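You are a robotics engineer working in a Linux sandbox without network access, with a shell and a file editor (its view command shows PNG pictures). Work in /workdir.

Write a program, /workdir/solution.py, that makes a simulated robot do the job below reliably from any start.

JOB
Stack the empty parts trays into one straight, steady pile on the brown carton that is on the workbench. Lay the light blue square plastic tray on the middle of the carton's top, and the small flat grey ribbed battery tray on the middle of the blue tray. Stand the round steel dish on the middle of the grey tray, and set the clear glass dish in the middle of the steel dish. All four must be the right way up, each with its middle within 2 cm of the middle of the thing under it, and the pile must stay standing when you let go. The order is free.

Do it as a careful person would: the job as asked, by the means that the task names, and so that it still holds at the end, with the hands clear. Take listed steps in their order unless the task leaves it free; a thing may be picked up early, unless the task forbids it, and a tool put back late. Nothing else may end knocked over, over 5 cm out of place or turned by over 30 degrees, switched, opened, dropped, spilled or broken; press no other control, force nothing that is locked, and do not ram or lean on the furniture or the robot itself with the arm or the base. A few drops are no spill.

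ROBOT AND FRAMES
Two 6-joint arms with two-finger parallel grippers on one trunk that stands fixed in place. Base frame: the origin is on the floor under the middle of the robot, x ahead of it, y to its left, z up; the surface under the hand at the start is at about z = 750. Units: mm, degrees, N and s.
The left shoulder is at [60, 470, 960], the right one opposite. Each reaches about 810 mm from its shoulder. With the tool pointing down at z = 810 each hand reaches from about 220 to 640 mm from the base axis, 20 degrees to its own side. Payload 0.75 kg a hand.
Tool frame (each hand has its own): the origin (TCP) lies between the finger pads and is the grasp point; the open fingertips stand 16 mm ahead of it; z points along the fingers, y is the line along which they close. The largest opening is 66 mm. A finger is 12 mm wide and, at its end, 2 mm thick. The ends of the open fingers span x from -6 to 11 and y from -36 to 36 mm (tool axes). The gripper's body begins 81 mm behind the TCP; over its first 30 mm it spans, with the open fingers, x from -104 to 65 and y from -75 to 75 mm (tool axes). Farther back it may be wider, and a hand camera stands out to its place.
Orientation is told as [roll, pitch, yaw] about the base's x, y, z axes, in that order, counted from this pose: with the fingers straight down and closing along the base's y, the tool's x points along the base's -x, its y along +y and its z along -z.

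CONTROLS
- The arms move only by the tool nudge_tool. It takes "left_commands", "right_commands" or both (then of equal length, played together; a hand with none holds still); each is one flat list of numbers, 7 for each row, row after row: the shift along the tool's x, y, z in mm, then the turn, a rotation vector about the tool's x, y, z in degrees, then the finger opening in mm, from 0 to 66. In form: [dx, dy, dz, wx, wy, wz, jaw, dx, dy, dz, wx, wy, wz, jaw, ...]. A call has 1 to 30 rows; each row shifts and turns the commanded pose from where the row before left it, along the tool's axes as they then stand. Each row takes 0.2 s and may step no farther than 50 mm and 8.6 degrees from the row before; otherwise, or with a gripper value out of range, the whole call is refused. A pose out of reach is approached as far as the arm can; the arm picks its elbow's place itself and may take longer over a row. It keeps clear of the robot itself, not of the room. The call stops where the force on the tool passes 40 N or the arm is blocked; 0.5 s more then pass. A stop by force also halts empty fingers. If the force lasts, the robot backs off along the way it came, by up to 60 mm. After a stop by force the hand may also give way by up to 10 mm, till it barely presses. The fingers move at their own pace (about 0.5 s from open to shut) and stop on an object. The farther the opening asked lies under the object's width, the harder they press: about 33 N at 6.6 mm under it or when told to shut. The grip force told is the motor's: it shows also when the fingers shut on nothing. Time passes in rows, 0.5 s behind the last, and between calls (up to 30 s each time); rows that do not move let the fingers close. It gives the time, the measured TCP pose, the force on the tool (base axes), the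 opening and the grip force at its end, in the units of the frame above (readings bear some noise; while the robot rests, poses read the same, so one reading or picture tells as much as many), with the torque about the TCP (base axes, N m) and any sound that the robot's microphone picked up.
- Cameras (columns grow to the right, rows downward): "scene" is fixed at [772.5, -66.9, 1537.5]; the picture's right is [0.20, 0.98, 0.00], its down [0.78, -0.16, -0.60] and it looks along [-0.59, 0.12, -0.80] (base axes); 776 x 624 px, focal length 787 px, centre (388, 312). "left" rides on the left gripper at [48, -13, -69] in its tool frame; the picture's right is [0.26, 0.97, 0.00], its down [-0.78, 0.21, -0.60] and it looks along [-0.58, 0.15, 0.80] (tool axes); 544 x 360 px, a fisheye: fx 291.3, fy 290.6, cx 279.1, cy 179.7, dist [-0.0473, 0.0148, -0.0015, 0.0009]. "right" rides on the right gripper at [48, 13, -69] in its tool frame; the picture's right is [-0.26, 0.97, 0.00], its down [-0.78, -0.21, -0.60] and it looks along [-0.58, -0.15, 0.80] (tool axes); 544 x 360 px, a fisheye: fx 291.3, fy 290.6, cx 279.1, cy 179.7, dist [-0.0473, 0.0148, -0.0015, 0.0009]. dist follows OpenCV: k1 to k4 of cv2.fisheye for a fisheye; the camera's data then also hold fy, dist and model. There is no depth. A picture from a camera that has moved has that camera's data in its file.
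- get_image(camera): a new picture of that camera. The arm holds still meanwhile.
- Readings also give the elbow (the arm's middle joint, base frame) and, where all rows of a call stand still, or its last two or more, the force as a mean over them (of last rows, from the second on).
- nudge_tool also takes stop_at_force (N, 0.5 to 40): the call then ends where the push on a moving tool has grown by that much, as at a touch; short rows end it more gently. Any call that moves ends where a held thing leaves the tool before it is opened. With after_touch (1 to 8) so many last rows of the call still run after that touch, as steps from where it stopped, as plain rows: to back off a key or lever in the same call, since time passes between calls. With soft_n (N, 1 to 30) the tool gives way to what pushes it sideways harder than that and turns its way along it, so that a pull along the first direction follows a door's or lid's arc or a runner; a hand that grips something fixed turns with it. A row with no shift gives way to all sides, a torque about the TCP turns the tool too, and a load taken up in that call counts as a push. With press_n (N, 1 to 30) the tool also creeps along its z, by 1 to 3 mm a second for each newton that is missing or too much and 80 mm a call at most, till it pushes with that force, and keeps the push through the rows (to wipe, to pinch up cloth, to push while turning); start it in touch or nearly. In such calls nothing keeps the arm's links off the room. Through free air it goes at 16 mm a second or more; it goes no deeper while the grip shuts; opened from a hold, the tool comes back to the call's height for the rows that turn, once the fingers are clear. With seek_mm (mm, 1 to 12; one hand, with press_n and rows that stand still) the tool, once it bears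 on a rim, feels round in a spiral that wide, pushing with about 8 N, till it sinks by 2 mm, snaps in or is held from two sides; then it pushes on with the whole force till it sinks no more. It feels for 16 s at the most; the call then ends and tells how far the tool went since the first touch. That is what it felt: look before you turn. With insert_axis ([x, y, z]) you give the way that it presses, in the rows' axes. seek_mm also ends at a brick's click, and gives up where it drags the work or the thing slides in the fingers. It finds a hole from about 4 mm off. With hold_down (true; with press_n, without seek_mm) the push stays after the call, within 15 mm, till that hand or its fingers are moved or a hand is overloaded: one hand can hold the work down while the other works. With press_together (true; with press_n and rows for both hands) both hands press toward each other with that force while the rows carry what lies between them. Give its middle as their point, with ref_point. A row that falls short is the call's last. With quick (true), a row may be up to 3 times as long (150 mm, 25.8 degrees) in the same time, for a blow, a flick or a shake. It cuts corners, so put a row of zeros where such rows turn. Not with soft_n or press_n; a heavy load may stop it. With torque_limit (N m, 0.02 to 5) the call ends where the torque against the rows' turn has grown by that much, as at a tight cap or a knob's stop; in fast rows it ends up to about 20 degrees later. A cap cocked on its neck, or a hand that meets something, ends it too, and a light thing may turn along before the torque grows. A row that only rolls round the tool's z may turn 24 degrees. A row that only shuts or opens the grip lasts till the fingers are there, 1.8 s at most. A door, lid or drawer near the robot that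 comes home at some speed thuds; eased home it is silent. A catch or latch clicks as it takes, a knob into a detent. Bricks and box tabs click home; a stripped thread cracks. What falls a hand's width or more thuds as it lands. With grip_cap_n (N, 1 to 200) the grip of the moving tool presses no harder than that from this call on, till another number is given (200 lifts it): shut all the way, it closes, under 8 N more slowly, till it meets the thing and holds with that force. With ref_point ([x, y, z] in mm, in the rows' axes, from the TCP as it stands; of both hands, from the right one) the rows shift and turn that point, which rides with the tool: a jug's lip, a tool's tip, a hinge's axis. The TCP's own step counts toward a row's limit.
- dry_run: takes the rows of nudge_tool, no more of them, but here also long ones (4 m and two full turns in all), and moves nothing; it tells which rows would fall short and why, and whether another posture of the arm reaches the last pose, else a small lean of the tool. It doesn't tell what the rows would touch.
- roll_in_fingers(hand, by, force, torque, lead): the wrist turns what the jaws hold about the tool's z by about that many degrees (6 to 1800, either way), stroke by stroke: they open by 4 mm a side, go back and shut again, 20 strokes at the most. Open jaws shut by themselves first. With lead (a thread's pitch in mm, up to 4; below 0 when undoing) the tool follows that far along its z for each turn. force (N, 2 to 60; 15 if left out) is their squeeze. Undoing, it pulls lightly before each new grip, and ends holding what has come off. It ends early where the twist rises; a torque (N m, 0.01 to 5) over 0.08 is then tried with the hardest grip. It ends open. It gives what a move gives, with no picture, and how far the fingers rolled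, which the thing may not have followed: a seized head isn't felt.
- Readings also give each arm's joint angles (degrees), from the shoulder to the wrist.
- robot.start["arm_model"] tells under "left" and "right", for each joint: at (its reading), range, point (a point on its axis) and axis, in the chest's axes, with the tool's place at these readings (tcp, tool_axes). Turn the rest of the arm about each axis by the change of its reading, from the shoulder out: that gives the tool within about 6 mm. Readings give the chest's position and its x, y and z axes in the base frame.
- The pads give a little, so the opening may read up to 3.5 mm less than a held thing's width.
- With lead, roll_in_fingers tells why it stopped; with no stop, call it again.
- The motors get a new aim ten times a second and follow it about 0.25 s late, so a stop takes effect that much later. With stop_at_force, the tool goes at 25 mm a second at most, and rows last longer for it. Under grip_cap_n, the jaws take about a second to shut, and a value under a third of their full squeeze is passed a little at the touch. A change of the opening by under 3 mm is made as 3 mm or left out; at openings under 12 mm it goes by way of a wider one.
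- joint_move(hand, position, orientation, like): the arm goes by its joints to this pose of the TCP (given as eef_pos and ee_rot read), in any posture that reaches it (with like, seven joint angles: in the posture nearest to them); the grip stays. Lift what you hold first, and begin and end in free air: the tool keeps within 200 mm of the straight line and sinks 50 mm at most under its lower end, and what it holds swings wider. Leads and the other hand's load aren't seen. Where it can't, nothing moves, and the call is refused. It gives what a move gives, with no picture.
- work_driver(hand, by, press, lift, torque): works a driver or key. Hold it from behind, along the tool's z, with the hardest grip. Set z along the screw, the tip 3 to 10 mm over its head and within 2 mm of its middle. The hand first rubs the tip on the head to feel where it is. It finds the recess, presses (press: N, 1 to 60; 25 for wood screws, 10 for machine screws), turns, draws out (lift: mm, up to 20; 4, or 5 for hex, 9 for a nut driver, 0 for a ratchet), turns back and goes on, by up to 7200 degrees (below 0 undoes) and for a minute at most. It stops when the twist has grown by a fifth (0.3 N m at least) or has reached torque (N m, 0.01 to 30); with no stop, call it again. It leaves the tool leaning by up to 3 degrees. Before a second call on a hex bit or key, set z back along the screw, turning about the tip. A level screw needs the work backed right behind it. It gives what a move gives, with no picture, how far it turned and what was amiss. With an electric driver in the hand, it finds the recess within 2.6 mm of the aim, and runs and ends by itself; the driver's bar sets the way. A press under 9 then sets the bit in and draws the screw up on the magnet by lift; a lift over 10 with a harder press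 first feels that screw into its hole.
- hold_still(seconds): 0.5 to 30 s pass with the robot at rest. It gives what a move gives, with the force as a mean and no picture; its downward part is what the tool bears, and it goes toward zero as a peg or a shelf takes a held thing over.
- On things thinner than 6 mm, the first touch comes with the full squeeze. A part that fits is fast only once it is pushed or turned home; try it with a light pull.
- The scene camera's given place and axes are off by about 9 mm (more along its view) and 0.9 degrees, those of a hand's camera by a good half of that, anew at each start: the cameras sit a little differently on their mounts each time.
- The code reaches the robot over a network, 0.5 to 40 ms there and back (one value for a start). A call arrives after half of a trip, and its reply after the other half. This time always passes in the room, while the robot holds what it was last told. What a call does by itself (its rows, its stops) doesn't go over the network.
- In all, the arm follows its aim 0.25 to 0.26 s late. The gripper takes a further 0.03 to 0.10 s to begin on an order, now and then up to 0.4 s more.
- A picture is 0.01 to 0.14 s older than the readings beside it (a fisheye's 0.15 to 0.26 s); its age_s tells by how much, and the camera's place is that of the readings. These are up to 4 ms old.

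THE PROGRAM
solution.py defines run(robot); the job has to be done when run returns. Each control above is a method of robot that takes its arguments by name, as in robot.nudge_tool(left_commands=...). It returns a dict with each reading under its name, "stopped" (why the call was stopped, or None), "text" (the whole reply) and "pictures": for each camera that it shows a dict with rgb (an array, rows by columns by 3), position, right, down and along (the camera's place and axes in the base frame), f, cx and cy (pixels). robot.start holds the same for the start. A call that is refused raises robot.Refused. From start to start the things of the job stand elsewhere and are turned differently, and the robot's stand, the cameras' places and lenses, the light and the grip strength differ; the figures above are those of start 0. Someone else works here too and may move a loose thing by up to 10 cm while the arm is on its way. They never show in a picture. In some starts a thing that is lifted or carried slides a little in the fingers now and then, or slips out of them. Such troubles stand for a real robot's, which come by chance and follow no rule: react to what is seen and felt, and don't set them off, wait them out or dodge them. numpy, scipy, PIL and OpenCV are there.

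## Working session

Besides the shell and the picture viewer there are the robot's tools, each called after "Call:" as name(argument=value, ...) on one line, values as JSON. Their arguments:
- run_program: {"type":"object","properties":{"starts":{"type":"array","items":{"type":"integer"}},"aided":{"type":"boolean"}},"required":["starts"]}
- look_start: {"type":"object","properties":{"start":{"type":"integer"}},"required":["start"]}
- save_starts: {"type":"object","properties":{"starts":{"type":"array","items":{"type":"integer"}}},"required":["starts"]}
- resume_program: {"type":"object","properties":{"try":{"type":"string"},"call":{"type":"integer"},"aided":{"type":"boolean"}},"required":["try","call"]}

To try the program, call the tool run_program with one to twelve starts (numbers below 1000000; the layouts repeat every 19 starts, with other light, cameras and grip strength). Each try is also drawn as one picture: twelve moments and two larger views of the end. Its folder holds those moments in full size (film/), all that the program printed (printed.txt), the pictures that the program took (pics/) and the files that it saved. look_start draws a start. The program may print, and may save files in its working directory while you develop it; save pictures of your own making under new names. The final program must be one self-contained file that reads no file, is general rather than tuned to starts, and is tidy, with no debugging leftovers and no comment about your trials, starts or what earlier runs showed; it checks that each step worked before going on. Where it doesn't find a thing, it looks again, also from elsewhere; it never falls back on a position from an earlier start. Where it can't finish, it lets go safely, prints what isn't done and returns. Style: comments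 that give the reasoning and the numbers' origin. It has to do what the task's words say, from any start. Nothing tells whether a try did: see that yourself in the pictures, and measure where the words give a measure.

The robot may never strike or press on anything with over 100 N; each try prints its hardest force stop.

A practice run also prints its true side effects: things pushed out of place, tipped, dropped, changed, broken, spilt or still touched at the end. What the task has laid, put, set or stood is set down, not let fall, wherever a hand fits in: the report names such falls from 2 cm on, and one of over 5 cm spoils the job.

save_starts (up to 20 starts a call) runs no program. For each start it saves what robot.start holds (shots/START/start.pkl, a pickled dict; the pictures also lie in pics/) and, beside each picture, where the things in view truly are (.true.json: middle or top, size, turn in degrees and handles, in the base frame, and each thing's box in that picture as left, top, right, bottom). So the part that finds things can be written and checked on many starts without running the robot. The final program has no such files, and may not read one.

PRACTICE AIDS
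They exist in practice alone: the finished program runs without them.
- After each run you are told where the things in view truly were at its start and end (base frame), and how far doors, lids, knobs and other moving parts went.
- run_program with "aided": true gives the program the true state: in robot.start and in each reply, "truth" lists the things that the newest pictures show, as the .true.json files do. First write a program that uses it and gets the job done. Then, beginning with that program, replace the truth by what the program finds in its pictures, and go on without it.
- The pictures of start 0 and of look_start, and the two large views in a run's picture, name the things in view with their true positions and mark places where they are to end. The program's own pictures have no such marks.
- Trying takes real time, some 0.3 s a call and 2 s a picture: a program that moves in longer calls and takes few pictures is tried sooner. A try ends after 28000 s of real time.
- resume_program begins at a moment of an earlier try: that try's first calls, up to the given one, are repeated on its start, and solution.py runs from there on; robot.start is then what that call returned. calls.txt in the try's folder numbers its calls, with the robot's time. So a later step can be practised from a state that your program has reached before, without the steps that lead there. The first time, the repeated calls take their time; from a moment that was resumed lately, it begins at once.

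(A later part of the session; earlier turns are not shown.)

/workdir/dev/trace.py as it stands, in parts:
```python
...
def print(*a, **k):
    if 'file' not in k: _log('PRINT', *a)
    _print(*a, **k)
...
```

```bash
cd /workdir && cat src/30_vision.py; cat dev/cartcol.py; cat dev/lib.py; cat dev/bench_scene.py
```

```text
# ---------------------------------------------------------------------------------------------------------------------
# Vision

WORKSPACE = np.array([[150, -560], [690, 560]])     # least and greatest x, y at which a hand can take something
COMPASS = np.array([[1, 0], [-1, 0], [0, 1], [0, -1]])

# Where a thing may be: the height of its underside, the range of x and y, the ground, and whether it may lie askew.
Place = namedtuple('Place', 'z region ground askew', defaults=(WORKSPACE, WOOD, False))


def camera_of(picture):
    axes = np.column_stack([picture['right'], picture['down'], picture['along']])
    return Pose(Rotation.from_matrix(axes).as_matrix(), picture['position'])


def tints(colours):
    """Lightness, blueness and greenness as logarithms, so that exposure and colour cast only add to them."""
    r, g, b = np.moveaxis(np.log(colours), -1, 0)
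    return np.stack([(r + g + b) / 3, b - r, g - (r + b) / 2], -1)


class View:
    """A picture with its camera's pose, the tints of the wood in that camera, and a mask of what is hidden."""

    def __init__(self, picture, camera, wood=(0, 0, 0)):
        # The offset and the blur keep the grain of dark pixels out of the logarithms.
        self.rgb = cv2.GaussianBlur(picture['rgb'].astype(np.float32) + 16, (0, 0), 0.7)
        self.camera = camera
        self.f = np.array([picture['f'], picture.get('fy', picture['f'])])
        self.c = np.array([picture['cx'], picture['cy']])
        self.dist = picture['dist'] if picture.get('model') == 'fisheye' else None
        self.hidden = np.zeros(self.rgb.shape[:2], np.uint8)
        self.wood = wood

    def project(self, points):
        q = (points - self.camera.p) @ self.camera.R
        if self.dist is None:
            return self.c + self.f * q[..., :2] / np.maximum(q[..., 2:], 1)
        r = np.hypot(q[..., :1], q[..., 1:2]) + 1e-9
        a = np.arctan2(r, q[..., 2:])
        return self.c + self.f * q[..., :2] / r * a * np.polyval([*self.dist[::-1], 1], a * a)

    def colours(self, px):
        px = px.astype(np.float32)
        return cv2.remap(self.rgb, px[..., 0], px[..., 1], cv2.INTER_LINEAR, borderMode=cv2.BORDER_REPLICATE)

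    def free(self, px):
        """Which of the pixels lie in the picture and are not hidden."""
        h, w = self.hidden.shape
        ij = np.round(px).astype(int)
        inner = np.clip(ij, 3, [w - 4, h - 4])
        return (ij == inner).all(-1) & (self.hidden[inner[..., 1], inner[..., 0]] == 0)

    def tints_at(self, points):
        px = self.project(points)
        return tints(self.colours(px[None])[0])[self.free(px)]

    def without(self, *bodies):
        """A copy in which whatever lies behind these convex point sets, or within 3 pixels of them, is hidden."""
        view = copy.copy(self)
        view.hidden = self.hidden.copy()
        for points in bodies:
            hull = cv2.convexHull(np.clip(self.project(points), -3000, 3000).astype(np.int32))
            cv2.fillConvexPoly(view.hidden, hull, 1)
            cv2.polylines(view.hidden, [hull], True, 1, 7)
        return view

    def bench_tint(self):
        """Most of the bench is bare, so the median of all but its dark parts is the wood."""
        seen = self.tints_at(np.array([(x, y, BENCH) for x in range(250, 650, 8) for y in range(-450, 450, 8)]))
        return np.median(seen[seen[:, 0] >= np.median(seen[:, 0]) - 0.3], axis=0)


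def edge_peaks(view, px, normal, look, reach):
    """Looks up to reach pixels along each normal for edges of the right look; returns their offsets and strengths."""
    # Half-pixel steps. Each place is judged against what lies 3.5 pixels (7 steps) to either side of it.
    k = np.arange(-reach - 4, reach + 4.1, 0.5)
    at = px[:, None] + k[None, :, None] * normal[:, None]
    profile = view.colours(at)
    slope = ((profile[:, 2:] - profile[:, :-2]) / cv2.blur(profile, (21, 1))[:, 1:-1])[:, 6:-6]
    bluer = slope[..., 2] - slope[..., 0]
    light, blue, _ = np.moveaxis(tints(profile), -1, 0)
    brown_outside = np.clip((0.5 + view.wood[1] - blue[:, :-14]) / 0.2, 0, 1)
    left, right = light[:, :-14], light[:, 14:]
    ridge, lopsided = light[:, 7:-7] - (left + right) / 2, np.abs(left - right) / 4
    # The factors make a plain edge of each look about equally strong.
    response = np.choose(look.astype(int)[:, None], [
        np.sqrt((slope ** 2).mean(2) + bluer ** 2), 1.5 * bluer * brown_outside, -3 * bluer, -slope.mean(2),
        0.5 * (-ridge - lopsided), ridge - lopsided])
    a, b, c = response[:, :-2], response[:, 1:-1], response[:, 2:]
    peak = (b > a) & (b >= c) & (b > 0) & view.free(at[:, 8:-8])
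    where = k[8:-8] + 0.25 * (a - c) / np.minimum(a - 2 * b + c, -1e-6) * peak
    # A change of 6 % a pixel, a little more than the wood's grain has, counts half. The strength levels off at 1,
    # so that a stark edge nearby does not outvote the faint one that is meant.
    return where, peak * b ** 2 / (b ** 2 + 0.06 ** 2)


# A weight is the inverse of a pose's 6 x 6 covariance. A fit's score is how well the edges in view lie on edges in
# the picture (0 to 1; about 0.8 on the thing itself, seldom over 0.5 on anything else), seen is the share of them
# in view, and surprise is the squared distance from the belief in standard deviations.
Belief = namedtuple('Belief', 'pose weight')
Fit = namedtuple('Fit', 'pose weight score seen surprise')


def believe(pose, sigma, frame=None):
    """A belief with these standard deviations along and about the frame's axes (upright at the pose if left out)."""
    frame = frame or level(*pose.p)
    levers = np.radians(np.cross(frame.R.T, pose.p - frame.p)).T
    G = np.block([[frame.R, levers], [np.zeros((3, 3)), frame.R]]) * sigma
    return Belief(pose, np.linalg.inv(G @ G.T))


def loosened(weight, sigma):
    return np.linalg.inv(np.linalg.inv(weight) + np.diag(sigma) ** 2)


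def spread(weight):
    """The standard deviation of the position in its least certain horizontal direction."""
    return np.sqrt(np.linalg.eigvalsh(np.linalg.inv(weight)[:2, :2]).max())


def fit(view, edges, blur, belief, pose, reaches):
    """Moves pose till the edges lie on those in the picture, searching less far (in pixels) in each round."""
    for reach in reaches:
        model = edges(pose.inv()(view.camera.p))
        free = view.free(view.project(pose(model[:, :3])))
        if free.sum() < 12:
            return Fit(pose, belief.weight, 0, 0, 0)
        points, along, look = pose(model[free, :3]), model[free, 3:6] @ pose.R.T, model[free, 6]
        px = view.project(points)
        normal = (view.project(points + 0.1 * along) - px)[:, ::-1] * [1, -1]
        normal /= np.linalg.norm(normal, axis=1, keepdims=True) + 1e-9
        where, strength = edge_peaks(view, px, normal, look, reach)
        by_shift = np.column_stack([((view.project(points + 0.1 * e) - px) * normal).sum(1) * 10 for e in np.eye(3)])
        J = np.hstack([by_shift, np.radians(np.cross(points - pose.p, by_shift))])
        slack = blur * np.linalg.norm(by_shift, axis=1)
        pull = belief.weight @ belief.pose.minus(pose)
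        step = np.zeros(6)
        # Each point is drawn to all the peaks near it, in a narrowing window. Neighbouring points err alike, so a
        # whole outline counts as only 25 measurements; a point without a fair peak counts for little.
        for part in np.linspace(0.6, 0.35, 8):
            window = np.hypot(part * reach, slack / 2)
            w = strength ** 2 * np.exp(-0.5 * ((where - (J @ step)[:, None]) / window[:, None]) ** 2)
            total = w.sum(1)
            trust = total / (total + 0.15) * 25 / len(model) / ((part * reach) ** 2 / 2 + slack ** 2)
            weight = J.T @ (J * trust[:, None]) + belief.weight
            step = np.linalg.solve(weight, J.T @ (trust * (w * where).sum(1) / (total + 1e-9)) + pull)
        pose = pose.moved(step)
    miss = (where - (J @ step)[:, None]) / np.hypot(0.9, slack / 2)[:, None]
    change = pose.minus(belief.pose)
    return Fit(pose, weight, (strength * np.exp(-0.5 * miss ** 2)).max(1).mean(), free.mean(),
               change @ belief.weight @ change)


def quality(found):
    """The score, lowered where little is in view, since a short piece of an outline fits in many places."""
    return found.score * found.seen ** 0.35


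def track(view, thing, belief, ground, starts):
    """The best fit close to a believed pose, with a bias to unsurprising ones; further fits begin at starts."""
    def edges(eye):
        return thing.edges(eye, ground)

    fits = [fit(view, edges, thing.blur, belief, belief.pose, (5, 4, 3))]
    fits += [fit(view, edges, thing.blur, belief, start, (14, 8, 5, 3, 3)) for start in (belief.pose, *starts)]
    return max(fits, key=lambda found: quality(found) - 0.008 * min(found.surprise, 15))


def around(pose, distance):
    return [pose.moved((*(distance * way), 0)) for way in COMPASS]


def near(pose, distance):
    return pose.p[:2] + np.outer([-1, 1], [distance, distance])


def likely_poses(view, thing, z, region=WORKSPACE, count=6):
    """Where in the region the thing's top edges match best, if it stands level at height z."""
    # The picture is redrawn as seen from above in the plane of those edges, at 1.5 mm a pixel. The match goes by the
    # direction of the edges there (as a doubled angle, which drops their sign), in steps of 3 mm and 5 degrees.
    xs, ys = (np.arange(low - thing.radius, high + thing.radius, 1.5) for low, high in np.transpose(region))
    px = view.project(np.stack(np.broadcast_arrays(xs[:, None], ys[None], z + thing.height), -1))
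    gx, gy = np.gradient(tints(view.colours(px))[..., :2] * view.free(px)[..., None], axis=(0, 1))
    inner = cv2.erode(view.free(px).astype(np.uint8), None)
    xx, yy, xy = ((a * b).sum(2) * inner for a, b in ((gx, gx), (gy, gy), (gx, gy)))
    field = np.dstack([xx - yy, 2 * xy]) / (xx + yy + 0.04 ** 2)[..., None]
    field = cv2.GaussianBlur(field, (0, 0), 1)[::2, ::2].astype(np.float32)
    yaws = np.arange(0, 1 if thing.round else 180, 5)
    half = int(thing.radius / 3) + 2
    match = []
    for yaw in yaws:
        R = turn([0, 0, yaw])
        cells, along = np.round(thing.top[:, :3] @ R[:2].T / 3).astype(int) + half, thing.top[:, 3:6] @ R[:2].T
        template = np.zeros((2 * half + 1, 2 * half + 1, 2), np.float32)
        np.add.at(template, tuple(cells.T), np.c_[along[:, 1] ** 2 - along[:, 0] ** 2, -2 * along.prod(1)])
        match.append(sum(cv2.filter2D(field[..., c], -1, template[..., c], borderType=cv2.BORDER_CONSTANT)
                         for c in (0, 1)))
    match = np.array(match)[:, half:-half, half:-half]
    for _ in range(count):
        a, i, j = np.unravel_index(match.argmax(), match.shape)
        yield level(xs[2 * (i + half)], ys[2 * (j + half)], z, yaws[a])
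        match[np.abs(wrap(yaws - yaws[a], 180)) < 30, max(0, i - 4):i + 5, max(0, j - 4):j + 5] = -np.inf


def has_its_colour(view, thing, pose):
    """Tells the thing from circuit boards, tools and cords of a like outline."""
    grid = np.mgrid[-1:1:19j, -1:1:19j].reshape(2, -1).T * thing.half * (0.6 if thing.round else 0.9)
    inside = view.tints_at(pose(np.c_[grid, np.full(len(grid), thing.height)]))
    if len(inside) < 15:
        return False
    if thing is CARTON:     # a tray that has fallen on it may cover two thirds of its top
        inside = inside[np.argsort(inside[:, 1])[:len(inside) // 3]]
    light, blue, green = np.median(inside, axis=0)
    if thing.round:
        # A magnifying glass is as round as the dishes, but shows the wood within a broad black rim. That rim is
        # darker than the wood around by 0.75 or more; the steel's wall by 0.6 at most, and then the steel is bluer.
        rim, outside = (view.tints_at(pose(np.vstack([circle(r, thing.height)[:, :3] for r in radii])))
                        for radii in ((38, 40, 42, 44), (54, 57, 60)))
        if len(rim) and len(outside):
            rim, outside = np.median(rim, axis=0), np.median(outside, axis=0)
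            if rim[0] < outside[0] - 0.6 and blue < outside[1] + 0.35:
                return False
    if light > 5.52 and thing in (BLUE, STEEL):     # over 234 of 255: the colour is washed out
        return True
    return thing.blueness[0] < blue - view.wood[1] < thing.blueness[1] and abs(green - view.wood[2]) < 0.14


def search(view, thing, place, guesses, load=()):
    """The plausible fits of the thing near these poses; load is what stands on it, as points in its own frame."""
    # Height and tilt are never fixed, because the camera's own pose is off. The glass's faint rim says little on
    # tilt, so where it must stand level it is held to that.
    tilt, steepest = (10, 40) if place.askew else (0.7 if thing is GLASS else 3, 12)

    def attempt(pose, reach):
        for reaches in ((reach, 8, 5), (3, 2)):
            belief = believe(level(*pose.p[:2], place.z, pose.yaw), (12, 12, 8, tilt, tilt, 6))
            rest = view.without(*(pose(body) for body in load))
            found = fit(rest, lambda eye: thing.edges(eye, place.ground), thing.blur, belief, pose, reaches)
            pose = found.pose
        return found

    def plausible(found):
        rest = view.without(*(found.pose(body) for body in load))
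        return (found.seen > 0.4 and found.pose.tilt < steepest
                and (place.ground == PILE or has_its_colour(rest, thing, found.pose)))

    if place.askew:
        guesses = guesses + [pose.moved((0, 0, 0, *(20 * way), 0)) for pose in guesses[:3] for way in COMPASS]
    fits = list(filter(plausible, (attempt(pose, reach) for pose in guesses for reach in (8, 20))))
    if fits:
        # The best one may have caught on a neighbouring edge, so fit again from beside, before and behind it.
        best = max(fits, key=quality).pose
        best = best if place.askew else level(*best.p, best.yaw)
        ray = 0.06 * (best.p - view.camera.p)
        again = best, *around(best, 7), best.moved(ray), best.moved(-ray)
        fits += filter(plausible, (attempt(pose, 10) for pose in again))
    return [found for found in fits if found.score > 0.35]


def is_bare(view, centre, radius):
    """Whether nothing but wood shows in that circle on the bench, shadows aside."""
    points = np.vstack([circle(r, 0, n=int(r * 2))[:, :3] for r in np.arange(3, radius, 3)]) + centre
    seen = view.tints_at(points)
    if len(seen) < 0.8 * len(points):
        return False
    odd = (np.abs(seen[:, 1:] - view.wood[1:]) > [0.22, 0.1]).any(1) | (seen[:, 0] < np.median(seen[:, 0]) - 0.45)
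    return odd.mean() < 0.01


exec(open('/workdir/dev/views.py').read())
import os
from multiprocessing import Pool
def feats(v,pose):
    grid=np.mgrid[-1:1:19j,-1:1:19j].reshape(2,-1).T*CARTON.half*0.9
    return v.tints_at(pose(np.c_[grid,np.full(len(grid),50)]))-v.wood
def one(run):
    out=[]
    try: V=load_views(run)
    except Exception as e: return out
    T=truth(int(run.split('start')[1])%19)[CARTON]
    seen=set(); k=0
    for d in V:
        if d['kind']!='sight' or d['file'] in seen: continue
        seen.add(d['file']); k+=1
        if not (run[:3] in ('051','053') or run=='030_start272' and k%3==0 or k<=4): continue
        job=Job.__new__(Job); job.pile=[CARTON]; job.handled=set(); job.in_vain=[]; job.where={}; job.astray={}
        v=d['view']; S=job.sightings(v,CARTON); got=[]
        for f,z in S:
            if f.score<0.47 or any(f.pose.beside(g)<30 for g in got): continue
            got.append(f.pose); dist=f.pose.beside(T)
            if dist<25 or dist>110: out.append((run,d['n'],d['side'],dist<25,k<=3,f.score,f.seen,f.pose.p,feats(v,f.pose)))
    return out
runs=[r for r in sorted(os.listdir('/workdir/runs')) if r[:3]>='025' and r[:3] not in('041','042') and os.path.exists(f'/workdir/runs/{r}/views.pkl')]
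with Pool(2) as p: R=sum(p.map(one,runs,1),[])
pickle.dump(R,open('/tmp/cc.pkl','wb'))
import glob,pickle,json,time,sys
exec(''.join(open(f).read() for f in sorted(glob.glob('/workdir/src/*.py'))))
np.set_printoptions(precision=2,suppress=True,linewidth=200)
NAME={BLUE:'board holder',GREY:'battery tray',STEEL:'steel parts dish',GLASS:'glass dish',CARTON:'sensor board carton',REEL:'wire reel'}
class Rb:
    def __init__(s,n): s.start=pickle.load(open(f'/workdir/shots/{n}/start.pkl','rb'))
def truth(n):
    T={t['name']:t for c in('left','right','scene') for t in json.load(open(f'/workdir/shots/{n}/pics/000_{c}.true.json'))['things']}
    return {k:level(*T[v]['centre'][:2],T[v]['foot_top_z'][0],T[v]['yaw']) for k,v in NAME.items() if v in T}
exec(open('/workdir/dev/lib.py').read())
from multiprocessing import Pool
def one(n):
    st=Rb(n).start; pic=st['pictures']['scene']; v=View(pic,camera_of(pic)); v.wood=v.bench_tint(); T=truth(n); out=[]
    for thing in ORDER:
        job=Job.__new__(Job); job.pile=[CARTON]; job.handled=set(); job.in_vain=[]; job.where={}
        S=job.sightings(v,thing)
        good=[quality(f) for f,z in S if f.pose.beside(T[thing])<50 and abs(z-T[thing].p[2])<10]; bad=[(quality(f),f,z) for f,z in S if not(f.pose.beside(T[thing])<50 and abs(z-T[thing].p[2])<10)]
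        g=max(good,default=0); b=bad[0] if bad else (0,); ok=S and S[0][0].pose.beside(T[thing])<50 and abs(S[0][1]-T[thing].p[2])<10
        if not ok: out.append('%s good %.2f bad %.2f %s'%(thing.name[:5],g,b[0],b[0] and (b[1].pose.p-T[thing].p).round()))
    return n,out
with Pool(2) as p:
    for n,o in p.imap(one,range(39)):
        if o: print(n,*o,sep=' | ')
```

```bash
cd /workdir && cat dev/views.py; ls runs | tail -40; ls shots | wc -l; sed -i 's/job.where={}; job.astray={}/job.where={}; job.astray={}; job.held=None/' dev/cartcol.py; (time timeout 550 python3 dev/cartcol.py) 2>&1 | tail -8
```

```text
exec(open('/workdir/dev/lib.py').read())
def load_views(run):
    """list of dicts with view, thing, ... ; the k-th distinct call number is the k-th picture taken"""
    recs,intr=pickle.load(open(f'/workdir/runs/{run}/views.pkl','rb'))
    files=[f for f in sorted(glob.glob(f'/workdir/runs/{run}/pics/*.png'),key=lambda f:int(f.split('/')[-1].split('_')[0])) if '/000_' not in f]
    cams=[np.array(json.load(open(f[:-3]+'json'))['position']) for f in files]
    out=[];k=-1;last=None
    for r in recs:
        n,name,cam=r[:3]
        if len(r)>9: k=r[9]
        elif n!=last:
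            k+=1
            while np.linalg.norm(cams[k]-cam[1])>45: k+=1
        last=n
        f=files[k]; side=f.split('_')[-1][:-4]
        pic=dict(intr[side]); pic['rgb']=cv2.imread(f)[...,::-1]
        v=View(pic,Pose(*cam)); v.hidden=np.unpackbits(r[5])[:v.hidden.size].reshape(v.hidden.shape).copy()
        d=dict(n=n,thing=next(t for t in ORDER if t.name==name),view=v,file=f,side=side,truth=r[8])
        if r[3] is None: d['kind']='sight'; v.wood=r[6]
        else: d.update(kind='track',expected=Pose(*r[3]),fit=Pose(*r[4]),piled=r[6][0],role=r[6][2],belief=Belief(Pose(*r[3]),r[7])); v.wood=r[6][1]
        out.append(d)
    return out
def draw(d,poses,scale=2):
    v=d['view']; im=cv2.resize(cv2.imread(d['file']),None,fx=scale,fy=scale,interpolation=cv2.INTER_CUBIC)
    for (thing,pose),col in zip(poses,[(0,255,0),(0,0,255),(255,0,255),(255,255,0),(0,255,255),(255,255,255)]*3):
        e=thing.edges(pose.inv()(v.camera.p),UNKNOWN); px=v.project(pose(e[:,:3]))
        for p,fr in zip(px,v.free(px)):
            if fr: cv2.circle(im,tuple(int(x) for x in (p+0.5)*scale-0.5),1,col,-1)
    cv2.putText(im,'#%d '%d['n']+d['file'].split('/')[-1],(3,14),0,0.5,(0,255,0),1)
    return im
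def sheet(ims,cols,out='/tmp/m.png'):
    h=max(i.shape[0] for i in ims); w=max(i.shape[1] for i in ims)
    ims=[cv2.copyMakeBorder(i,0,h-i.shape[0],0,w-i.shape[1],0) for i in ims]
    while len(ims)%cols: ims.append(np.zeros_like(ims[0]))
    cv2.imwrite(out,np.vstack([np.hstack(ims[i:i+cols]) for i in range(0,len(ims),cols)]))
044_start213
044_start214
044_start215
044_start218
045_start222
045_start224
045_start226
045_start230
045_start236
045_start237
045_start238
046_start324
046_start325
046_start326
046_start327
046_start328
046_start329
047_start325
048_start325
049_start325
050_start237
050_start241
050_start248
050_start325
051_start251
051_start262
051_start274
052_start330
052_start331
052_start332
052_start333
052_start334
052_start335
052_start336
052_start337
052_start338
052_start339
052_start340
052_start341
053_start330
139

real	6m59.308s
user	12m50.330s
sys	0m17.641s
```

```bash
cd /workdir && cat > /tmp/cc2.py <<'E'
import pickle,numpy as np
np.set_printoptions(precision=2,suppress=True,linewidth=200)
R=pickle.load(open('/tmp/cc.pkl','rb'))
print(len(R),sum(r[3] for r in R))
def st(f):
    s=f[np.argsort(f[:,1])]; third=s[:len(s)//3]
    m=np.median(third,0)
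    return np.r_[m, np.percentile(f[:,0],[10,50,90]), np.percentile(f[:,1],[10,50,90])]
T=np.array([st(r[8]) for r in R if r[3] and r[4]])
print('true bare',len(T)); 
for q in (0,1,5,50,95,99,100): print(q,np.percentile(T,q,axis=0))
T=np.array([st(r[8]) for r in R if r[3] and not r[4]])
print('true later',len(T)); 
for q in (0,1,5,50,95,99,100): print(q,np.percentile(T,q,axis=0))
for r in R:
    if not r[3]: print(r[0],r[1],r[2],'%.2f %.2f'%(r[5],r[6]),r[7].round(),st(r[8]))
E
python3 /tmp/cc2.py | head -120
```

```text
563 367
true bare 178
0 [-0.56 -0.44 -0.   -0.73 -0.59 -0.48 -0.46 -0.35 -0.3 ]
1 [-0.56 -0.44 -0.   -0.73 -0.59 -0.47 -0.46 -0.33 -0.3 ]
5 [-0.47 -0.34  0.01 -0.66 -0.51 -0.4  -0.36 -0.31 -0.25]
50 [-0.18 -0.2   0.03 -0.22 -0.2  -0.15 -0.2  -0.19 -0.18]
95 [-0.12 -0.13  0.04 -0.14 -0.11 -0.09 -0.14 -0.05  0.03]
99 [-0.08 -0.11  0.06 -0.09 -0.07 -0.06 -0.13 -0.05  0.09]
100 [-0.07 -0.09  0.07 -0.08 -0.06 -0.05 -0.1  -0.03  0.09]
true later 189
0 [-0.74 -0.42 -0.02 -1.15 -0.73 -0.59 -0.43 -0.4  -0.36]
1 [-0.65 -0.4  -0.02 -1.02 -0.68 -0.53 -0.4  -0.37 -0.34]
5 [-0.6  -0.36 -0.   -0.99 -0.62 -0.41 -0.37 -0.2  -0.19]
50 [-0.31 -0.18  0.02 -0.61 -0.28 -0.15 -0.19  0.52  0.73]
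95 [-0.   -0.05  0.04 -0.06  0.01  0.1  -0.12  0.85  0.97]
99 [ 0.02 -0.    0.04  0.    0.04  0.18 -0.06  0.88  0.99]
100 [ 0.06  0.02  0.06  0.05  0.07  0.19 -0.06  0.91  1.01]
025_start107 9 left 0.51 1.00 [450. 260. 741.] [ 0.02 -0.03 -0.   -0.29 -0.15  0.06 -0.03  0.81  0.92]
025_start207 7 left 0.55 0.93 [478. 241. 720.] [-0.01 -0.05 -0.01 -0.48 -0.35  0.01 -0.08  0.75  0.82]
025_start228 7 left 0.47 1.00 [439. 257. 743.] [ 0.04 -0.02  0.   -0.2  -0.09  0.08 -0.04  0.69  0.83]
030_start243 5 left 0.65 0.53 [457. 321. 749.] [ 0.06 -0.01  0.01 -0.17 -0.    0.08 -0.03  0.73  0.78]
030_start243 5 left 0.50 0.77 [460. 261. 743.] [-0.21  0.01 -0.   -0.34 -0.06  0.01 -0.02  0.73  0.78]
030_start243 7 left 0.60 0.46 [453. 310. 748.] [ 0.05 -0.02  0.01 -0.11  0.    0.07 -0.03  0.71  0.76]
030_start243 9 left 0.54 0.81 [464. 242. 740.] [-0.22 -0.1   0.   -0.66 -0.28 -0.09 -0.32  0.86  0.96]
030_start250 3 scene 0.49 1.00 [433. 544. 757.] [-0.03 -0.06 -0.01 -0.07  0.01  0.06 -0.07 -0.01  0.08]
030_start250 4 scene 0.49 1.00 [433. 544. 757.] [-0.03 -0.06 -0.01 -0.07  0.01  0.06 -0.07 -0.01  0.08]
030_start262 3 scene 0.51 1.00 [ 661. -106.  754.] [-0.16 -0.07  0.01 -1.02 -0.18  0.   -0.1   0.01  0.38]
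030_start262 5 left 0.51 0.74 [463. 265. 744.] [-0.16  0.   -0.   -0.27  0.01  0.08 -0.02  0.74  0.78]
030_start262 5 left 0.48 0.52 [461. 319. 747.] [ 0.14 -0.02  0.01 -0.12  0.06  0.16 -0.04  0.74  0.78]
030_start262 9 left 0.52 0.67 [426. 259. 758.] [-0.07 -0.03  0.   -0.42 -0.26  0.05 -0.05  0.85  1.01]
030_start272 69 right 0.53 0.55 [ 447. -523.  749.] [-0.17 -0.16  0.01 -0.19 -0.12 -0.04 -0.17 -0.11 -0.07]
030_start272 69 right 0.54 0.45 [ 481. -522.  750.] [-0.17 -0.16  0.01 -0.19 -0.14 -0.05 -0.18 -0.12 -0.07]
030_start272 158 left 0.58 0.79 [ 498. -575.  773.] [-0.35 -0.16 -0.   -1.55 -0.56 -0.31 -0.18 -0.06  0.39]
030_start272 251 right 0.52 0.63 [ 443. -519.  750.] [-0.17 -0.16  0.01 -0.2  -0.1  -0.05 -0.17 -0.12 -0.07]
030_start272 293 left 0.59 0.81 [ 501. -579.  772.] [-0.39 -0.17 -0.   -1.53 -0.62 -0.35 -0.18 -0.06  0.4 ]
030_start272 349 right 0.52 0.59 [ 444. -520.  750.] [-0.15 -0.16  0.01 -0.18 -0.1  -0.03 -0.16 -0.12 -0.07]
030_start272 349 right 0.48 0.53 [ 476. -519.  751.] [-0.15 -0.17  0.01 -0.17 -0.11 -0.03 -0.18 -0.12 -0.07]
030_start272 398 right 0.52 0.61 [ 444. -519.  749.] [-0.16 -0.16  0.01 -0.18 -0.09 -0.03 -0.16 -0.12 -0.07]
030_start272 455 right 0.52 0.68 [ 436. -513.  751.] [-0.03 -0.09  0.03 -0.04 -0.01  0.01 -0.11 -0.04  0.01]
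030_start272 455 right 0.54 0.57 [ 392. -514.  750.] [-0.02 -0.06  0.03 -0.02 -0.    0.01 -0.08 -0.02  0.01]
030_start277 7 left 0.47 1.00 [445. 265. 748.] [ 0.02 -0.03  0.   -0.31 -0.16  0.06 -0.05  0.74  0.87]
030_start281 3 scene 0.52 1.00 [434. 240. 734.] [-0.02 -0.04  0.   -0.62  0.09  0.13 -0.36  0.54  0.62]
030_start281 5 left 0.48 0.70 [465. 262. 739.] [-0.25  0.01 -0.   -0.32 -0.11 -0.01 -0.02  0.71  0.77]
030_start282 6 left 0.63 1.00 [ 600. -537.  779.] [-0.08 -0.   -0.09 -0.97 -0.24  0.21 -0.02  0.05  0.37]
030_start282 6 left 0.56 1.00 [ 625. -596.  766.] [-0.01 -0.   -0.07 -0.88 -0.02  0.22 -0.02  0.04  0.17]
030_start282 6 left 0.54 1.00 [ 639. -627.  761.] [ 0.   -0.   -0.07 -0.78 -0.01  0.22 -0.02  0.05  0.17]
030_start282 8 left 0.51 0.81 [634. -49. 751.] [ 0.01 -0.06  0.01 -0.79  0.03  0.15 -0.09 -0.    0.33]
030_start285 7 left 0.52 0.93 [437. 261. 749.] [-0.09 -0.07 -0.02 -0.45 -0.27 -0.05 -0.09  0.73  0.89]
030_start290 5 left 0.66 0.42 [467. 190. 764.] [-0.29  0.   -0.01 -0.38 -0.04  0.05 -0.02  0.7   0.75]
030_start290 7 left 0.48 1.00 [537. 209. 747.] [-0.14 -0.03 -0.01 -0.54 -0.35 -0.08 -0.06  0.82  0.92]
032_start204 7 left 0.52 0.48 [450. 314. 747.] [ 0.01  0.01  0.01 -0.16 -0.03  0.02 -0.01  0.67  0.74]
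032_start204 9 left 0.48 0.93 [446. 242. 752.] [-0.13 -0.03 -0.   -0.5  -0.3  -0.05 -0.05  0.86  0.96]
032_start208 8 right 0.57 0.52 [448. -79. 743.] [-0.02 -0.05  0.   -0.41  0.03  0.09 -0.07  0.04  0.38]
033_start208 8 right 0.55 0.53 [447. -79. 742.] [-0.02 -0.05  0.   -0.43  0.03  0.09 -0.08  0.04  0.38]
033_start210 5 left 0.49 0.88 [613. -20. 751.] [-0.13 -0.12 -0.01 -0.85 -0.12  0.   -0.14 -0.04  0.25]
034_start202 7 left 0.49 1.00 [449. 262. 742.] [ 0.02 -0.03 -0.   -0.32 -0.17  0.05 -0.04  0.77  0.89]
034_start205 5 left 0.56 0.72 [467. 265. 736.] [-0.21 -0.06 -0.03 -0.3  -0.04  0.02 -0.08  0.58  0.64]
034_start205 9 left 0.50 1.00 [469. 259. 750.] [-0.11 -0.09 -0.02 -0.43 -0.28 -0.09 -0.12  0.75  0.91]
034_start205 9 left 0.50 0.87 [430. 259. 752.] [-0.06 -0.05 -0.01 -0.43 -0.27 -0.01 -0.08  0.75  0.91]
034_start213 5 left 0.49 1.00 [592.  27. 751.] [ 0.07 -0.05  0.01 -0.8  -0.03  0.2  -0.08  0.02  0.4 ]
034_start216 5 left 0.60 0.72 [653. -29. 744.] [-0.25 -0.09 -0.   -0.87 -0.2  -0.09 -0.1  -0.03  0.32]
034_start216 7 left 0.56 0.92 [487. 293. 710.] [-0.14  0.01 -0.01 -0.6  -0.42 -0.07 -0.02  0.84  0.9 ]
034_start216 50 left 0.55 0.66 [646. -20. 752.] [-0.2  -0.1  -0.   -0.94 -0.18 -0.04 -0.11 -0.03  0.31]
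035_start202 7 left 0.51 1.00 [448. 262. 742.] [ 0.02 -0.03 -0.   -0.32 -0.17  0.05 -0.04  0.77  0.89]
035_start205 5 left 0.50 0.72 [463. 263. 742.] [-0.2  -0.06 -0.03 -0.31 -0.04  0.02 -0.09  0.58  0.66]
035_start205 9 left 0.50 1.00 [469. 258. 749.] [-0.11 -0.09 -0.02 -0.42 -0.28 -0.09 -0.12  0.75  0.91]
035_start205 9 left 0.50 0.87 [431. 258. 752.] [-0.06 -0.04 -0.01 -0.42 -0.27 -0.01 -0.08  0.75  0.91]
035_start216 5 left 0.59 0.73 [653. -30. 744.] [-0.25 -0.09 -0.   -0.91 -0.21 -0.1  -0.11 -0.03  0.31]
035_start216 7 left 0.54 0.93 [487. 293. 711.] [-0.14  0.01 -0.01 -0.59 -0.42 -0.08 -0.02  0.84  0.91]
035_start221 9 left 0.54 0.94 [410. 241. 745.] [ 0.2   0.01  0.02 -0.15 -0.02  0.21 -0.02  0.82  0.91]
035_start221 9 left 0.52 1.00 [447. 261. 743.] [ 0.12 -0.01 -0.   -0.12 -0.01  0.16 -0.02  0.8   0.9 ]
035_start233 5 left 0.48 0.81 [ 707. -159.  751.] [-0.14 -0.05  0.   -0.92 -0.16 -0.02 -0.09 -0.02  0.61]
035_start233 5 left 0.54 0.55 [495. 247. 749.] [ 0.04 -0.02  0.01 -0.17 -0.05  0.07 -0.05  0.7   0.75]
035_start233 7 left 0.52 0.96 [539. 207. 746.] [-0.16 -0.03 -0.   -0.47 -0.31 -0.1  -0.05  0.8   0.89]
036_start205 5 left 0.58 0.72 [467. 264. 736.] [-0.2  -0.06 -0.03 -0.3  -0.04  0.02 -0.08  0.58  0.64]
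036_start205 9 left 0.50 1.00 [469. 258. 750.] [-0.11 -0.09 -0.02 -0.43 -0.28 -0.09 -0.12  0.74  0.91]
036_start205 9 left 0.51 0.88 [430. 258. 752.] [-0.06 -0.05 -0.01 -0.43 -0.28 -0.02 -0.08  0.74  0.9 ]
036_start213 5 left 0.48 1.00 [592.  28. 751.] [ 0.06 -0.05  0.01 -0.81 -0.03  0.2  -0.08  0.02  0.39]
036_start216 5 left 0.60 0.72 [652. -28. 743.] [-0.26 -0.09 -0.   -0.92 -0.2  -0.1  -0.1  -0.03  0.3 ]
036_start216 25 scene 0.49 1.00 [318. -47. 755.] [-0.04 -0.02 -0.   -0.78 -0.04  0.04 -0.04  0.39  0.6 ]
036_start221 9 left 0.54 0.93 [409. 242. 745.] [ 0.19  0.01  0.01 -0.17 -0.04  0.2  -0.02  0.82  0.91]
036_start221 9 left 0.52 1.00 [447. 261. 744.] [ 0.1  -0.01 -0.   -0.14 -0.03  0.15 -0.02  0.8   0.89]
036_start233 5 left 0.48 0.81 [ 706. -159.  751.] [-0.14 -0.05  0.01 -0.94 -0.16 -0.02 -0.09 -0.02  0.64]
036_start233 5 left 0.54 0.55 [495. 247. 749.] [ 0.04 -0.02  0.01 -0.18 -0.05  0.07 -0.05  0.7   0.75]
036_start233 7 left 0.51 0.96 [538. 209. 748.] [-0.16 -0.03 -0.   -0.5  -0.32 -0.11 -0.06  0.8   0.89]
037_start204 7 left 0.48 0.93 [446. 241. 752.] [-0.16 -0.03 -0.   -0.5  -0.32 -0.08 -0.05  0.85  0.96]
037_start208 8 right 0.56 0.52 [447. -79. 743.] [-0.02 -0.05  0.   -0.43  0.03  0.09 -0.07  0.04  0.38]
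038_start207 3 scene 0.48 1.00 [654. -48. 752.] [-0.15 -0.11 -0.01 -0.39 -0.05  0.02 -0.13 -0.03  0.12]
038_start207 7 left 0.54 0.94 [477. 242. 719.] [-0.01 -0.05 -0.01 -0.49 -0.34  0.01 -0.08  0.75  0.83]
038_start213 5 left 0.49 1.00 [592.  29. 751.] [ 0.08 -0.05  0.01 -0.83 -0.04  0.2  -0.08  0.02  0.41]
038_start213 7 left 0.47 1.00 [631.  20. 744.] [ 0.08 -0.05  0.01 -0.79 -0.01  0.23 -0.08  0.02  0.39]
038_start216 5 left 0.59 0.71 [650. -25. 749.] [-0.24 -0.09 -0.   -1.02 -0.23 -0.1  -0.11 -0.03  0.32]
038_start216 5 left 0.53 0.82 [674. -44. 748.] [-0.24 -0.08 -0.   -1.12 -0.35 -0.13 -0.1  -0.01  0.34]
038_start216 7 left 0.55 0.92 [487. 293. 711.] [-0.13  0.01 -0.01 -0.59 -0.42 -0.08 -0.02  0.84  0.9 ]
038_start229 5 left 0.48 0.95 [611. -24. 751.] [-0.12 -0.09  0.   -0.9  -0.11  0.02 -0.11 -0.01  0.3 ]
038_start229 7 left 0.50 1.00 [451. 318. 713.] [-0.14  0.   -0.01 -0.44 -0.29 -0.11 -0.03  0.86  0.94]
040_start323 7 left 0.53 0.89 [438. 261. 750.] [-0.14 -0.03 -0.   -0.47 -0.29 -0.09 -0.05  0.85  0.98]
043_start201 3 scene 0.50 1.00 [ 674. -150.  751.] [-0.18 -0.08  0.01 -1.15 -0.49 -0.13 -0.11  0.24  0.41]
043_start201 7 left 0.48 1.00 [442. 261. 747.] [ 0.03 -0.01 -0.   -0.38 -0.2   0.07 -0.03  0.81  0.93]
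043_start202 7 left 0.51 1.00 [449. 261. 743.] [ 0.01 -0.03 -0.01 -0.32 -0.17  0.05 -0.04  0.77  0.89]
043_start204 9 left 0.48 0.93 [446. 242. 753.] [-0.14 -0.03 -0.   -0.51 -0.32 -0.08 -0.05  0.85  0.96]
043_start206 5 left 0.61 0.69 [637. -52. 750.] [-0.11 -0.07  0.   -0.95 -0.1   0.02 -0.1  -0.01  0.36]
043_start206 7 left 0.53 0.99 [489. 260. 743.] [-0.06 -0.03 -0.   -0.46 -0.26 -0.03 -0.05  0.82  0.94]
043_start206 36 left 0.50 0.87 [641. -61. 756.] [-0.26 -0.08  0.   -1.07 -0.24 -0.14 -0.1  -0.01  0.34]
043_start210 5 left 0.48 0.92 [617. -28. 745.] [-0.14 -0.12 -0.01 -0.86 -0.11  0.   -0.14 -0.04  0.26]
043_start213 5 left 0.49 1.00 [592.  28. 751.] [ 0.06 -0.05  0.01 -0.83 -0.04  0.2  -0.08  0.02  0.42]
043_start216 5 left 0.59 0.71 [647. -23. 751.] [-0.25 -0.09 -0.   -1.06 -0.22 -0.1  -0.1  -0.03  0.31]
043_start228 7 left 0.49 1.00 [438. 258. 743.] [ 0.04 -0.01  0.   -0.2  -0.09  0.08 -0.04  0.68  0.82]
044_start204 7 left 0.50 0.47 [449. 314. 746.] [ 0.01  0.01  0.01 -0.16 -0.03  0.02 -0.    0.66  0.74]
044_start210 5 left 0.49 0.88 [615. -22. 750.] [-0.13 -0.12 -0.01 -0.86 -0.11 -0.   -0.14 -0.04  0.24]
044_start210 7 left 0.51 1.00 [453. 314. 713.] [-0.05 -0.01 -0.03 -0.46 -0.32 -0.02 -0.06  0.86  0.91]
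044_start213 5 left 0.48 1.00 [593.  28. 750.] [ 0.07 -0.05  0.01 -0.84 -0.01  0.2  -0.08  0.02  0.43]
044_start214 5 left 0.68 0.57 [470. 192. 761.] [-0.33 -0.01 -0.01 -0.47 -0.08 -0.02 -0.04  0.75  0.77]
044_start214 5 left 0.59 0.54 [497. 244. 750.] [ 0.07 -0.02  0.01 -0.17 -0.02  0.09 -0.05  0.74  0.77]
044_start214 7 left 0.52 0.91 [537. 215. 751.] [-0.14 -0.06 -0.01 -0.5  -0.36 -0.08 -0.08  0.86  1.  ]
045_start222 7 left 0.50 1.00 [541. 214. 751.] [-0.07 -0.03 -0.   -0.41 -0.27 -0.03 -0.05  0.82  0.9 ]
045_start224 7 left 0.56 0.91 [460. 242. 742.] [-0.31 -0.14 -0.01 -0.77 -0.42 -0.23 -0.22  0.75  0.86]
045_start224 7 left 0.51 0.97 [494. 263. 752.] [-0.23 -0.11 -0.01 -0.52 -0.37 -0.18 -0.12  0.7   0.84]
045_start224 7 left 0.58 0.70 [422. 262. 761.] [-0.18 -0.09 -0.   -0.49 -0.36 -0.11 -0.12  0.68  0.84]
045_start226 7 left 0.61 0.76 [449. 240. 752.] [ 0.   -0.03  0.01 -0.52 -0.25  0.03 -0.04  0.82  0.94]
```

```bash
cd /workdir && cat dev/park.py | head -50; cat > /tmp/cc3.py <<'E'
import pickle,numpy as np
np.set_printoptions(precision=2,suppress=True,linewidth=200)
R=pickle.load(open('/tmp/cc.pkl','rb'))
qs=[50,67,75,85,90]
T=np.array([np.percentile(r[8][:,1],qs) for r in R if r[3] and r[4]])
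for q in (50,95,99,100): print(q,np.percentile(T,q,axis=0))
F=[r for r in R if not r[3]]
for i,q in enumerate(qs):
    for bar in (0.02,0.1,0.15,0.2):
        print(q,bar,'true rejected',(T[:,i]>bar).sum(),'false left',sum(np.percentile(r[8][:,1],q)<bar for r in F),'of',len(F))
for r in F:
    if np.percentile(r[8][:,1],90)<0.18 and not r[0].startswith('030_start272'): print(r[0],r[1],r[2],'%.2f %.2f'%(r[5],r[6]),r[7].round(),np.percentile(r[8][:,1],qs),np.percentile(r[8][:,0],[10,50,90]))
E
python3 /tmp/cc3.py
```

```text
exec(open('/workdir/dev/lib.py').read())
C=pickle.load(open('/tmp/cams.pkl','rb'))
rb=Rb(200); arms=[Arm(rb,s) for s in ('left','right')]
print(rb.start['arm_model']['left']['range'], arms[0].links, arms[0].points)
G=np.array([(x,y,BENCH+20) for x in range(230,561,30) for y in range(-400,401,40)],float)
def spine(arm,pose):
    q=arm.inverse(pose,arm.q); so=Pose(np.eye(3),np.zeros(3)); P=[]
    for point,axis,angle in zip(arm.points,arm.axes,q-arm.home):
        P.append(so(point)); R=turn(axis*angle); so=so@Pose(R,point-R@point)
    J=np.array([P[1],P[2],P[4],pose.p]); return np.vstack([np.linspace(J[i],J[i+1],10) for i in range(3)]),q
def hidden(cam,S,r=50):
    d=G-cam; d/=np.linalg.norm(d,axis=1,keepdims=True)
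    return (np.linalg.norm(np.cross(d[:,None],(S-cam)[None]),axis=2)<r).any(1).mean()
def cand(arm,az,r,z=980):
    R=turn([0,0,az*arm.sign]); return Pose(R@DOWN,[*(arm.shoulder+R@[r,0,0])[:2],z])
for arm in arms:
    K=[('own',Pose(DOWN,[310,400*arm.sign,960])),('out',Pose(turn([0,0,50*arm.sign])@DOWN,[190,640*arm.sign,980]))]+[(f'{az}/{r}',cand(arm,az,r)) for az,r in ((20,260),(90,220),(120,220),(-60,220),(20,400),(50,400))]
    S=[spine(arm,p) for _,p in K]; print(arm.side,[k for k,_ in K])
    for n,c in sorted(C.items(),key=lambda nc:np.arctan2(nc[1]['position'][1],nc[1]['position'][0]-420)):
        cam=np.array(c['position']); h=[hidden(cam,s) for s,q in S]
        now=1 if arm.shoulder[0]<cam[0]<700 and cam[1]*arm.sign>450 else 0
        if h[now]>0.04: print(n,cam.round(),'now',now,np.array(h))
50 [-0.19 -0.18 -0.18 -0.18 -0.18]
95 [-0.05 -0.01  0.    0.02  0.03]
99 [-0.05  0.    0.03  0.07  0.09]
100 [-0.03  0.01  0.03  0.07  0.09]
50 0.02 true rejected 0 false left 93 of 196
50 0.1 true rejected 0 false left 114 of 196
50 0.15 true rejected 0 false left 115 of 196
50 0.2 true rejected 0 false left 115 of 196
67 0.02 true rejected 0 false left 48 of 196
67 0.1 true rejected 0 false left 70 of 196
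67 0.15 true rejected 0 false left 81 of 196
67 0.2 true rejected 0 false left 94 of 196
75 0.02 true rejected 8 false left 34 of 196
75 0.1 true rejected 0 false left 52 of 196
75 0.15 true rejected 0 false left 63 of 196
75 0.2 true rejected 0 false left 65 of 196
85 0.02 true rejected 10 false left 22 of 196
85 0.1 true rejected 0 false left 32 of 196
85 0.15 true rejected 0 false left 40 of 196
85 0.2 true rejected 0 false left 43 of 196
90 0.02 true rejected 10 false left 18 of 196
90 0.1 true rejected 0 false left 26 of 196
90 0.15 true rejected 0 false left 31 of 196
90 0.2 true rejected 0 false left 42 of 196
030_start250 3 scene 0.49 1.00 [433. 544. 757.] [-0.01  0.03  0.05  0.07  0.08] [-0.07  0.01  0.06]
030_start250 4 scene 0.49 1.00 [433. 544. 757.] [-0.01  0.02  0.05  0.07  0.08] [-0.07  0.01  0.06]
030_start282 6 left 0.56 1.00 [ 625. -596.  766.] [0.04 0.07 0.09 0.12 0.17] [-0.88 -0.02  0.22]
030_start282 6 left 0.54 1.00 [ 639. -627.  761.] [0.05 0.07 0.09 0.13 0.17] [-0.78 -0.01  0.22]
038_start207 3 scene 0.48 1.00 [654. -48. 752.] [-0.03 -0.01 -0.    0.02  0.12] [-0.39 -0.05  0.02]
051_start251 3 scene 0.50 0.85 [644. -19. 748.] [-0.03 -0.01 -0.    0.01  0.02] [-0.22 -0.01  0.05]
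051_start251 25 scene 0.60 0.89 [661.  -5. 748.] [-0.04 -0.02 -0.01  0.01  0.02] [-0.24 -0.01  0.04]
051_start251 143 scene 0.59 0.89 [661.  -5. 747.] [-0.03 -0.01 -0.01  0.01  0.02] [-0.24 -0.02  0.04]
051_start251 230 right 0.51 0.45 [ 505. -520.  750.] [-0.03 -0.02 -0.02 -0.    0.01] [-0.08  0.01  0.03]
051_start251 242 right 0.50 0.51 [ 383. -459.  750.] [-0.05 -0.04 -0.03 -0.02 -0.01] [-0.21 -0.15 -0.11]
051_start262 28 scene 0.48 1.00 [645. -84. 755.] [-0.    0.01  0.02  0.05  0.17] [-0.56 -0.06  0.02]
051_start262 225 left 0.48 0.93 [282.  61. 748.] [-0.03 -0.01 -0.01  0.    0.01] [-0.24 -0.14  0.  ]
051_start262 225 left 0.51 0.89 [305.  82. 734.] [-0.04 -0.02 -0.01 -0.    0.  ] [-0.23 -0.1   0.02]
051_start262 227 left 0.50 0.84 [307.  87. 736.] [0.01 0.03 0.04 0.06 0.08] [-0.37 -0.25 -0.15]
051_start274 167 left 0.48 0.92 [269. 246. 759.] [-0.03 -0.    0.    0.03  0.05] [-0.48 -0.18 -0.03]
051_start274 172 left 0.47 0.89 [275. 246. 751.] [-0.04  0.01  0.04  0.12  0.16] [-0.54 -0.26 -0.07]
051_start274 190 left 0.53 0.95 [273. 170. 747.] [-0.05 -0.04 -0.03 -0.02 -0.01] [-0.32 -0.19 -0.12]
051_start274 216 left 0.55 0.87 [273. 417. 751.] [0.03 0.06 0.07 0.09 0.1 ] [-0.08  0.04  0.1 ]
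051_start274 223 right 0.51 1.00 [ 288. -447.  749.] [0.06 0.09 0.1  0.12 0.14] [0.03 0.08 0.11]
051_start274 234 left 0.48 0.87 [274. 245. 752.] [-0.02  0.03  0.05  0.12  0.15] [-0.4  -0.12  0.04]
053_start330 3 scene 0.52 1.00 [ 684. -176.  751.] [0.07 0.12 0.13 0.15 0.17] [-0.86 -0.5  -0.03]
053_start330 4 scene 0.48 1.00 [670. -42. 751.] [-0.34 -0.31 -0.3  -0.28 -0.2 ] [0.18 0.63 0.72]
053_start330 10 scene 0.49 1.00 [ 685. -190.  753.] [0.06 0.12 0.13 0.16 0.18] [-0.83 -0.48  0.07]
053_start330 10 scene 0.47 1.00 [660. -58. 751.] [-0.34 -0.31 -0.31 -0.28 -0.18] [0.17 0.65 0.74]
053_start330 18 left 0.48 1.00 [ 659. -257.  752.] [-0.01  0.01  0.03  0.05  0.1 ] [-0.36 -0.07  0.04]
053_start330 22 scene 0.48 1.00 [ 689. -195.  750.] [0.07 0.12 0.13 0.15 0.18] [-0.84 -0.48  0.07]
053_start330 22 scene 0.53 1.00 [ 670. -168.  765.] [0.07 0.12 0.13 0.15 0.17] [-0.84 -0.48  0.06]
053_start330 22 scene 0.47 1.00 [661. -59. 751.] [-0.34 -0.31 -0.31 -0.28 -0.19] [0.21 0.66 0.74]
053_start330 26 right 0.53 0.81 [683. -94. 748.] [-0.07 -0.06 -0.05 -0.03  0.  ] [-0.47 -0.11 -0.06]
053_start330 29 left 0.50 0.86 [286.  46. 753.] [-0.04 -0.02 -0.01 -0.    0.01] [-0.31 -0.1   0.04]
053_start330 36 scene 0.50 1.00 [658. -88. 748.] [-0.33 -0.31 -0.16 -0.01  0.07] [-0.24  0.58  0.74]
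053_start330 36 scene 0.49 1.00 [ 685. -191.  752.] [0.07 0.11 0.13 0.15 0.18] [-0.82 -0.45  0.08]
```

```bash
cd /workdir && ls /tmp/cams.pkl && python3 dev/park.py | cut -c1-150 | tail -40
```

```text
/tmp/cams.pkl
[[-175.0, 175.0], [-104.0, 70.0], [0.0, 0.0], [2.0, 178.0], [-175.0, 175.0], [-105.0, 126.0], [-175.0, 175.0]] [305.79 299.99 199.72] [[  60.   469.9 
 [  60.   469.9  959.9]
 [ 148.9  356.7 1229.7]
 [ 272.   200.  1212.2]
 [ 333.5  121.7 1203.4]
 [ 332.7  122.8 1098.7]]
left ['own', 'out', '20/260', '90/220', '120/220', '-60/220', '20/400', '50/400']
330 [  63.  720. 1363.] now 1 [0.59 0.91 0.73 0.13 0.   0.31 0.69 0.96]
296 [-170.  500. 1421.] now 0 [0.15 0.43 0.19 0.32 0.   0.34 0.05 0.01]
258 [-241.  520. 1329.] now 0 [0.14 0.25 0.17 0.21 0.01 0.25 0.09 0.05]
266 [-201.  478. 1303.] now 0 [0.09 0.21 0.11 0.18 0.01 0.2  0.05 0.01]
262 [-134.  402. 1410.] now 0 [0.04 0.19 0.   0.15 0.   0.29 0.   0.  ]
285 [-165.  419. 1400.] now 0 [0.05 0.19 0.01 0.15 0.   0.24 0.   0.  ]
12 [-165.  368. 1523.] now 0 [0.04 0.06 0.   0.09 0.   0.29 0.   0.  ]
right ['own', 'out', '20/260', '90/220', '120/220', '-60/220', '20/400', '50/400']
201 [-158. -386. 1526.] now 0 [0.05 0.08 0.   0.12 0.   0.31 0.   0.  ]
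21 [ -86. -387. 1457.] now 0 [0.05 0.08 0.   0.16 0.   0.37 0.   0.  ]
241 [-108. -429. 1479.] now 0 [0.06 0.17 0.04 0.25 0.   0.41 0.   0.  ]
239 [-206. -514. 1382.] now 0 [0.15 0.34 0.19 0.27 0.   0.23 0.08 0.04]
115 [ -75. -456. 1350.] now 0 [0.12 0.71 0.2  0.43 0.   0.43 0.   0.  ]
```

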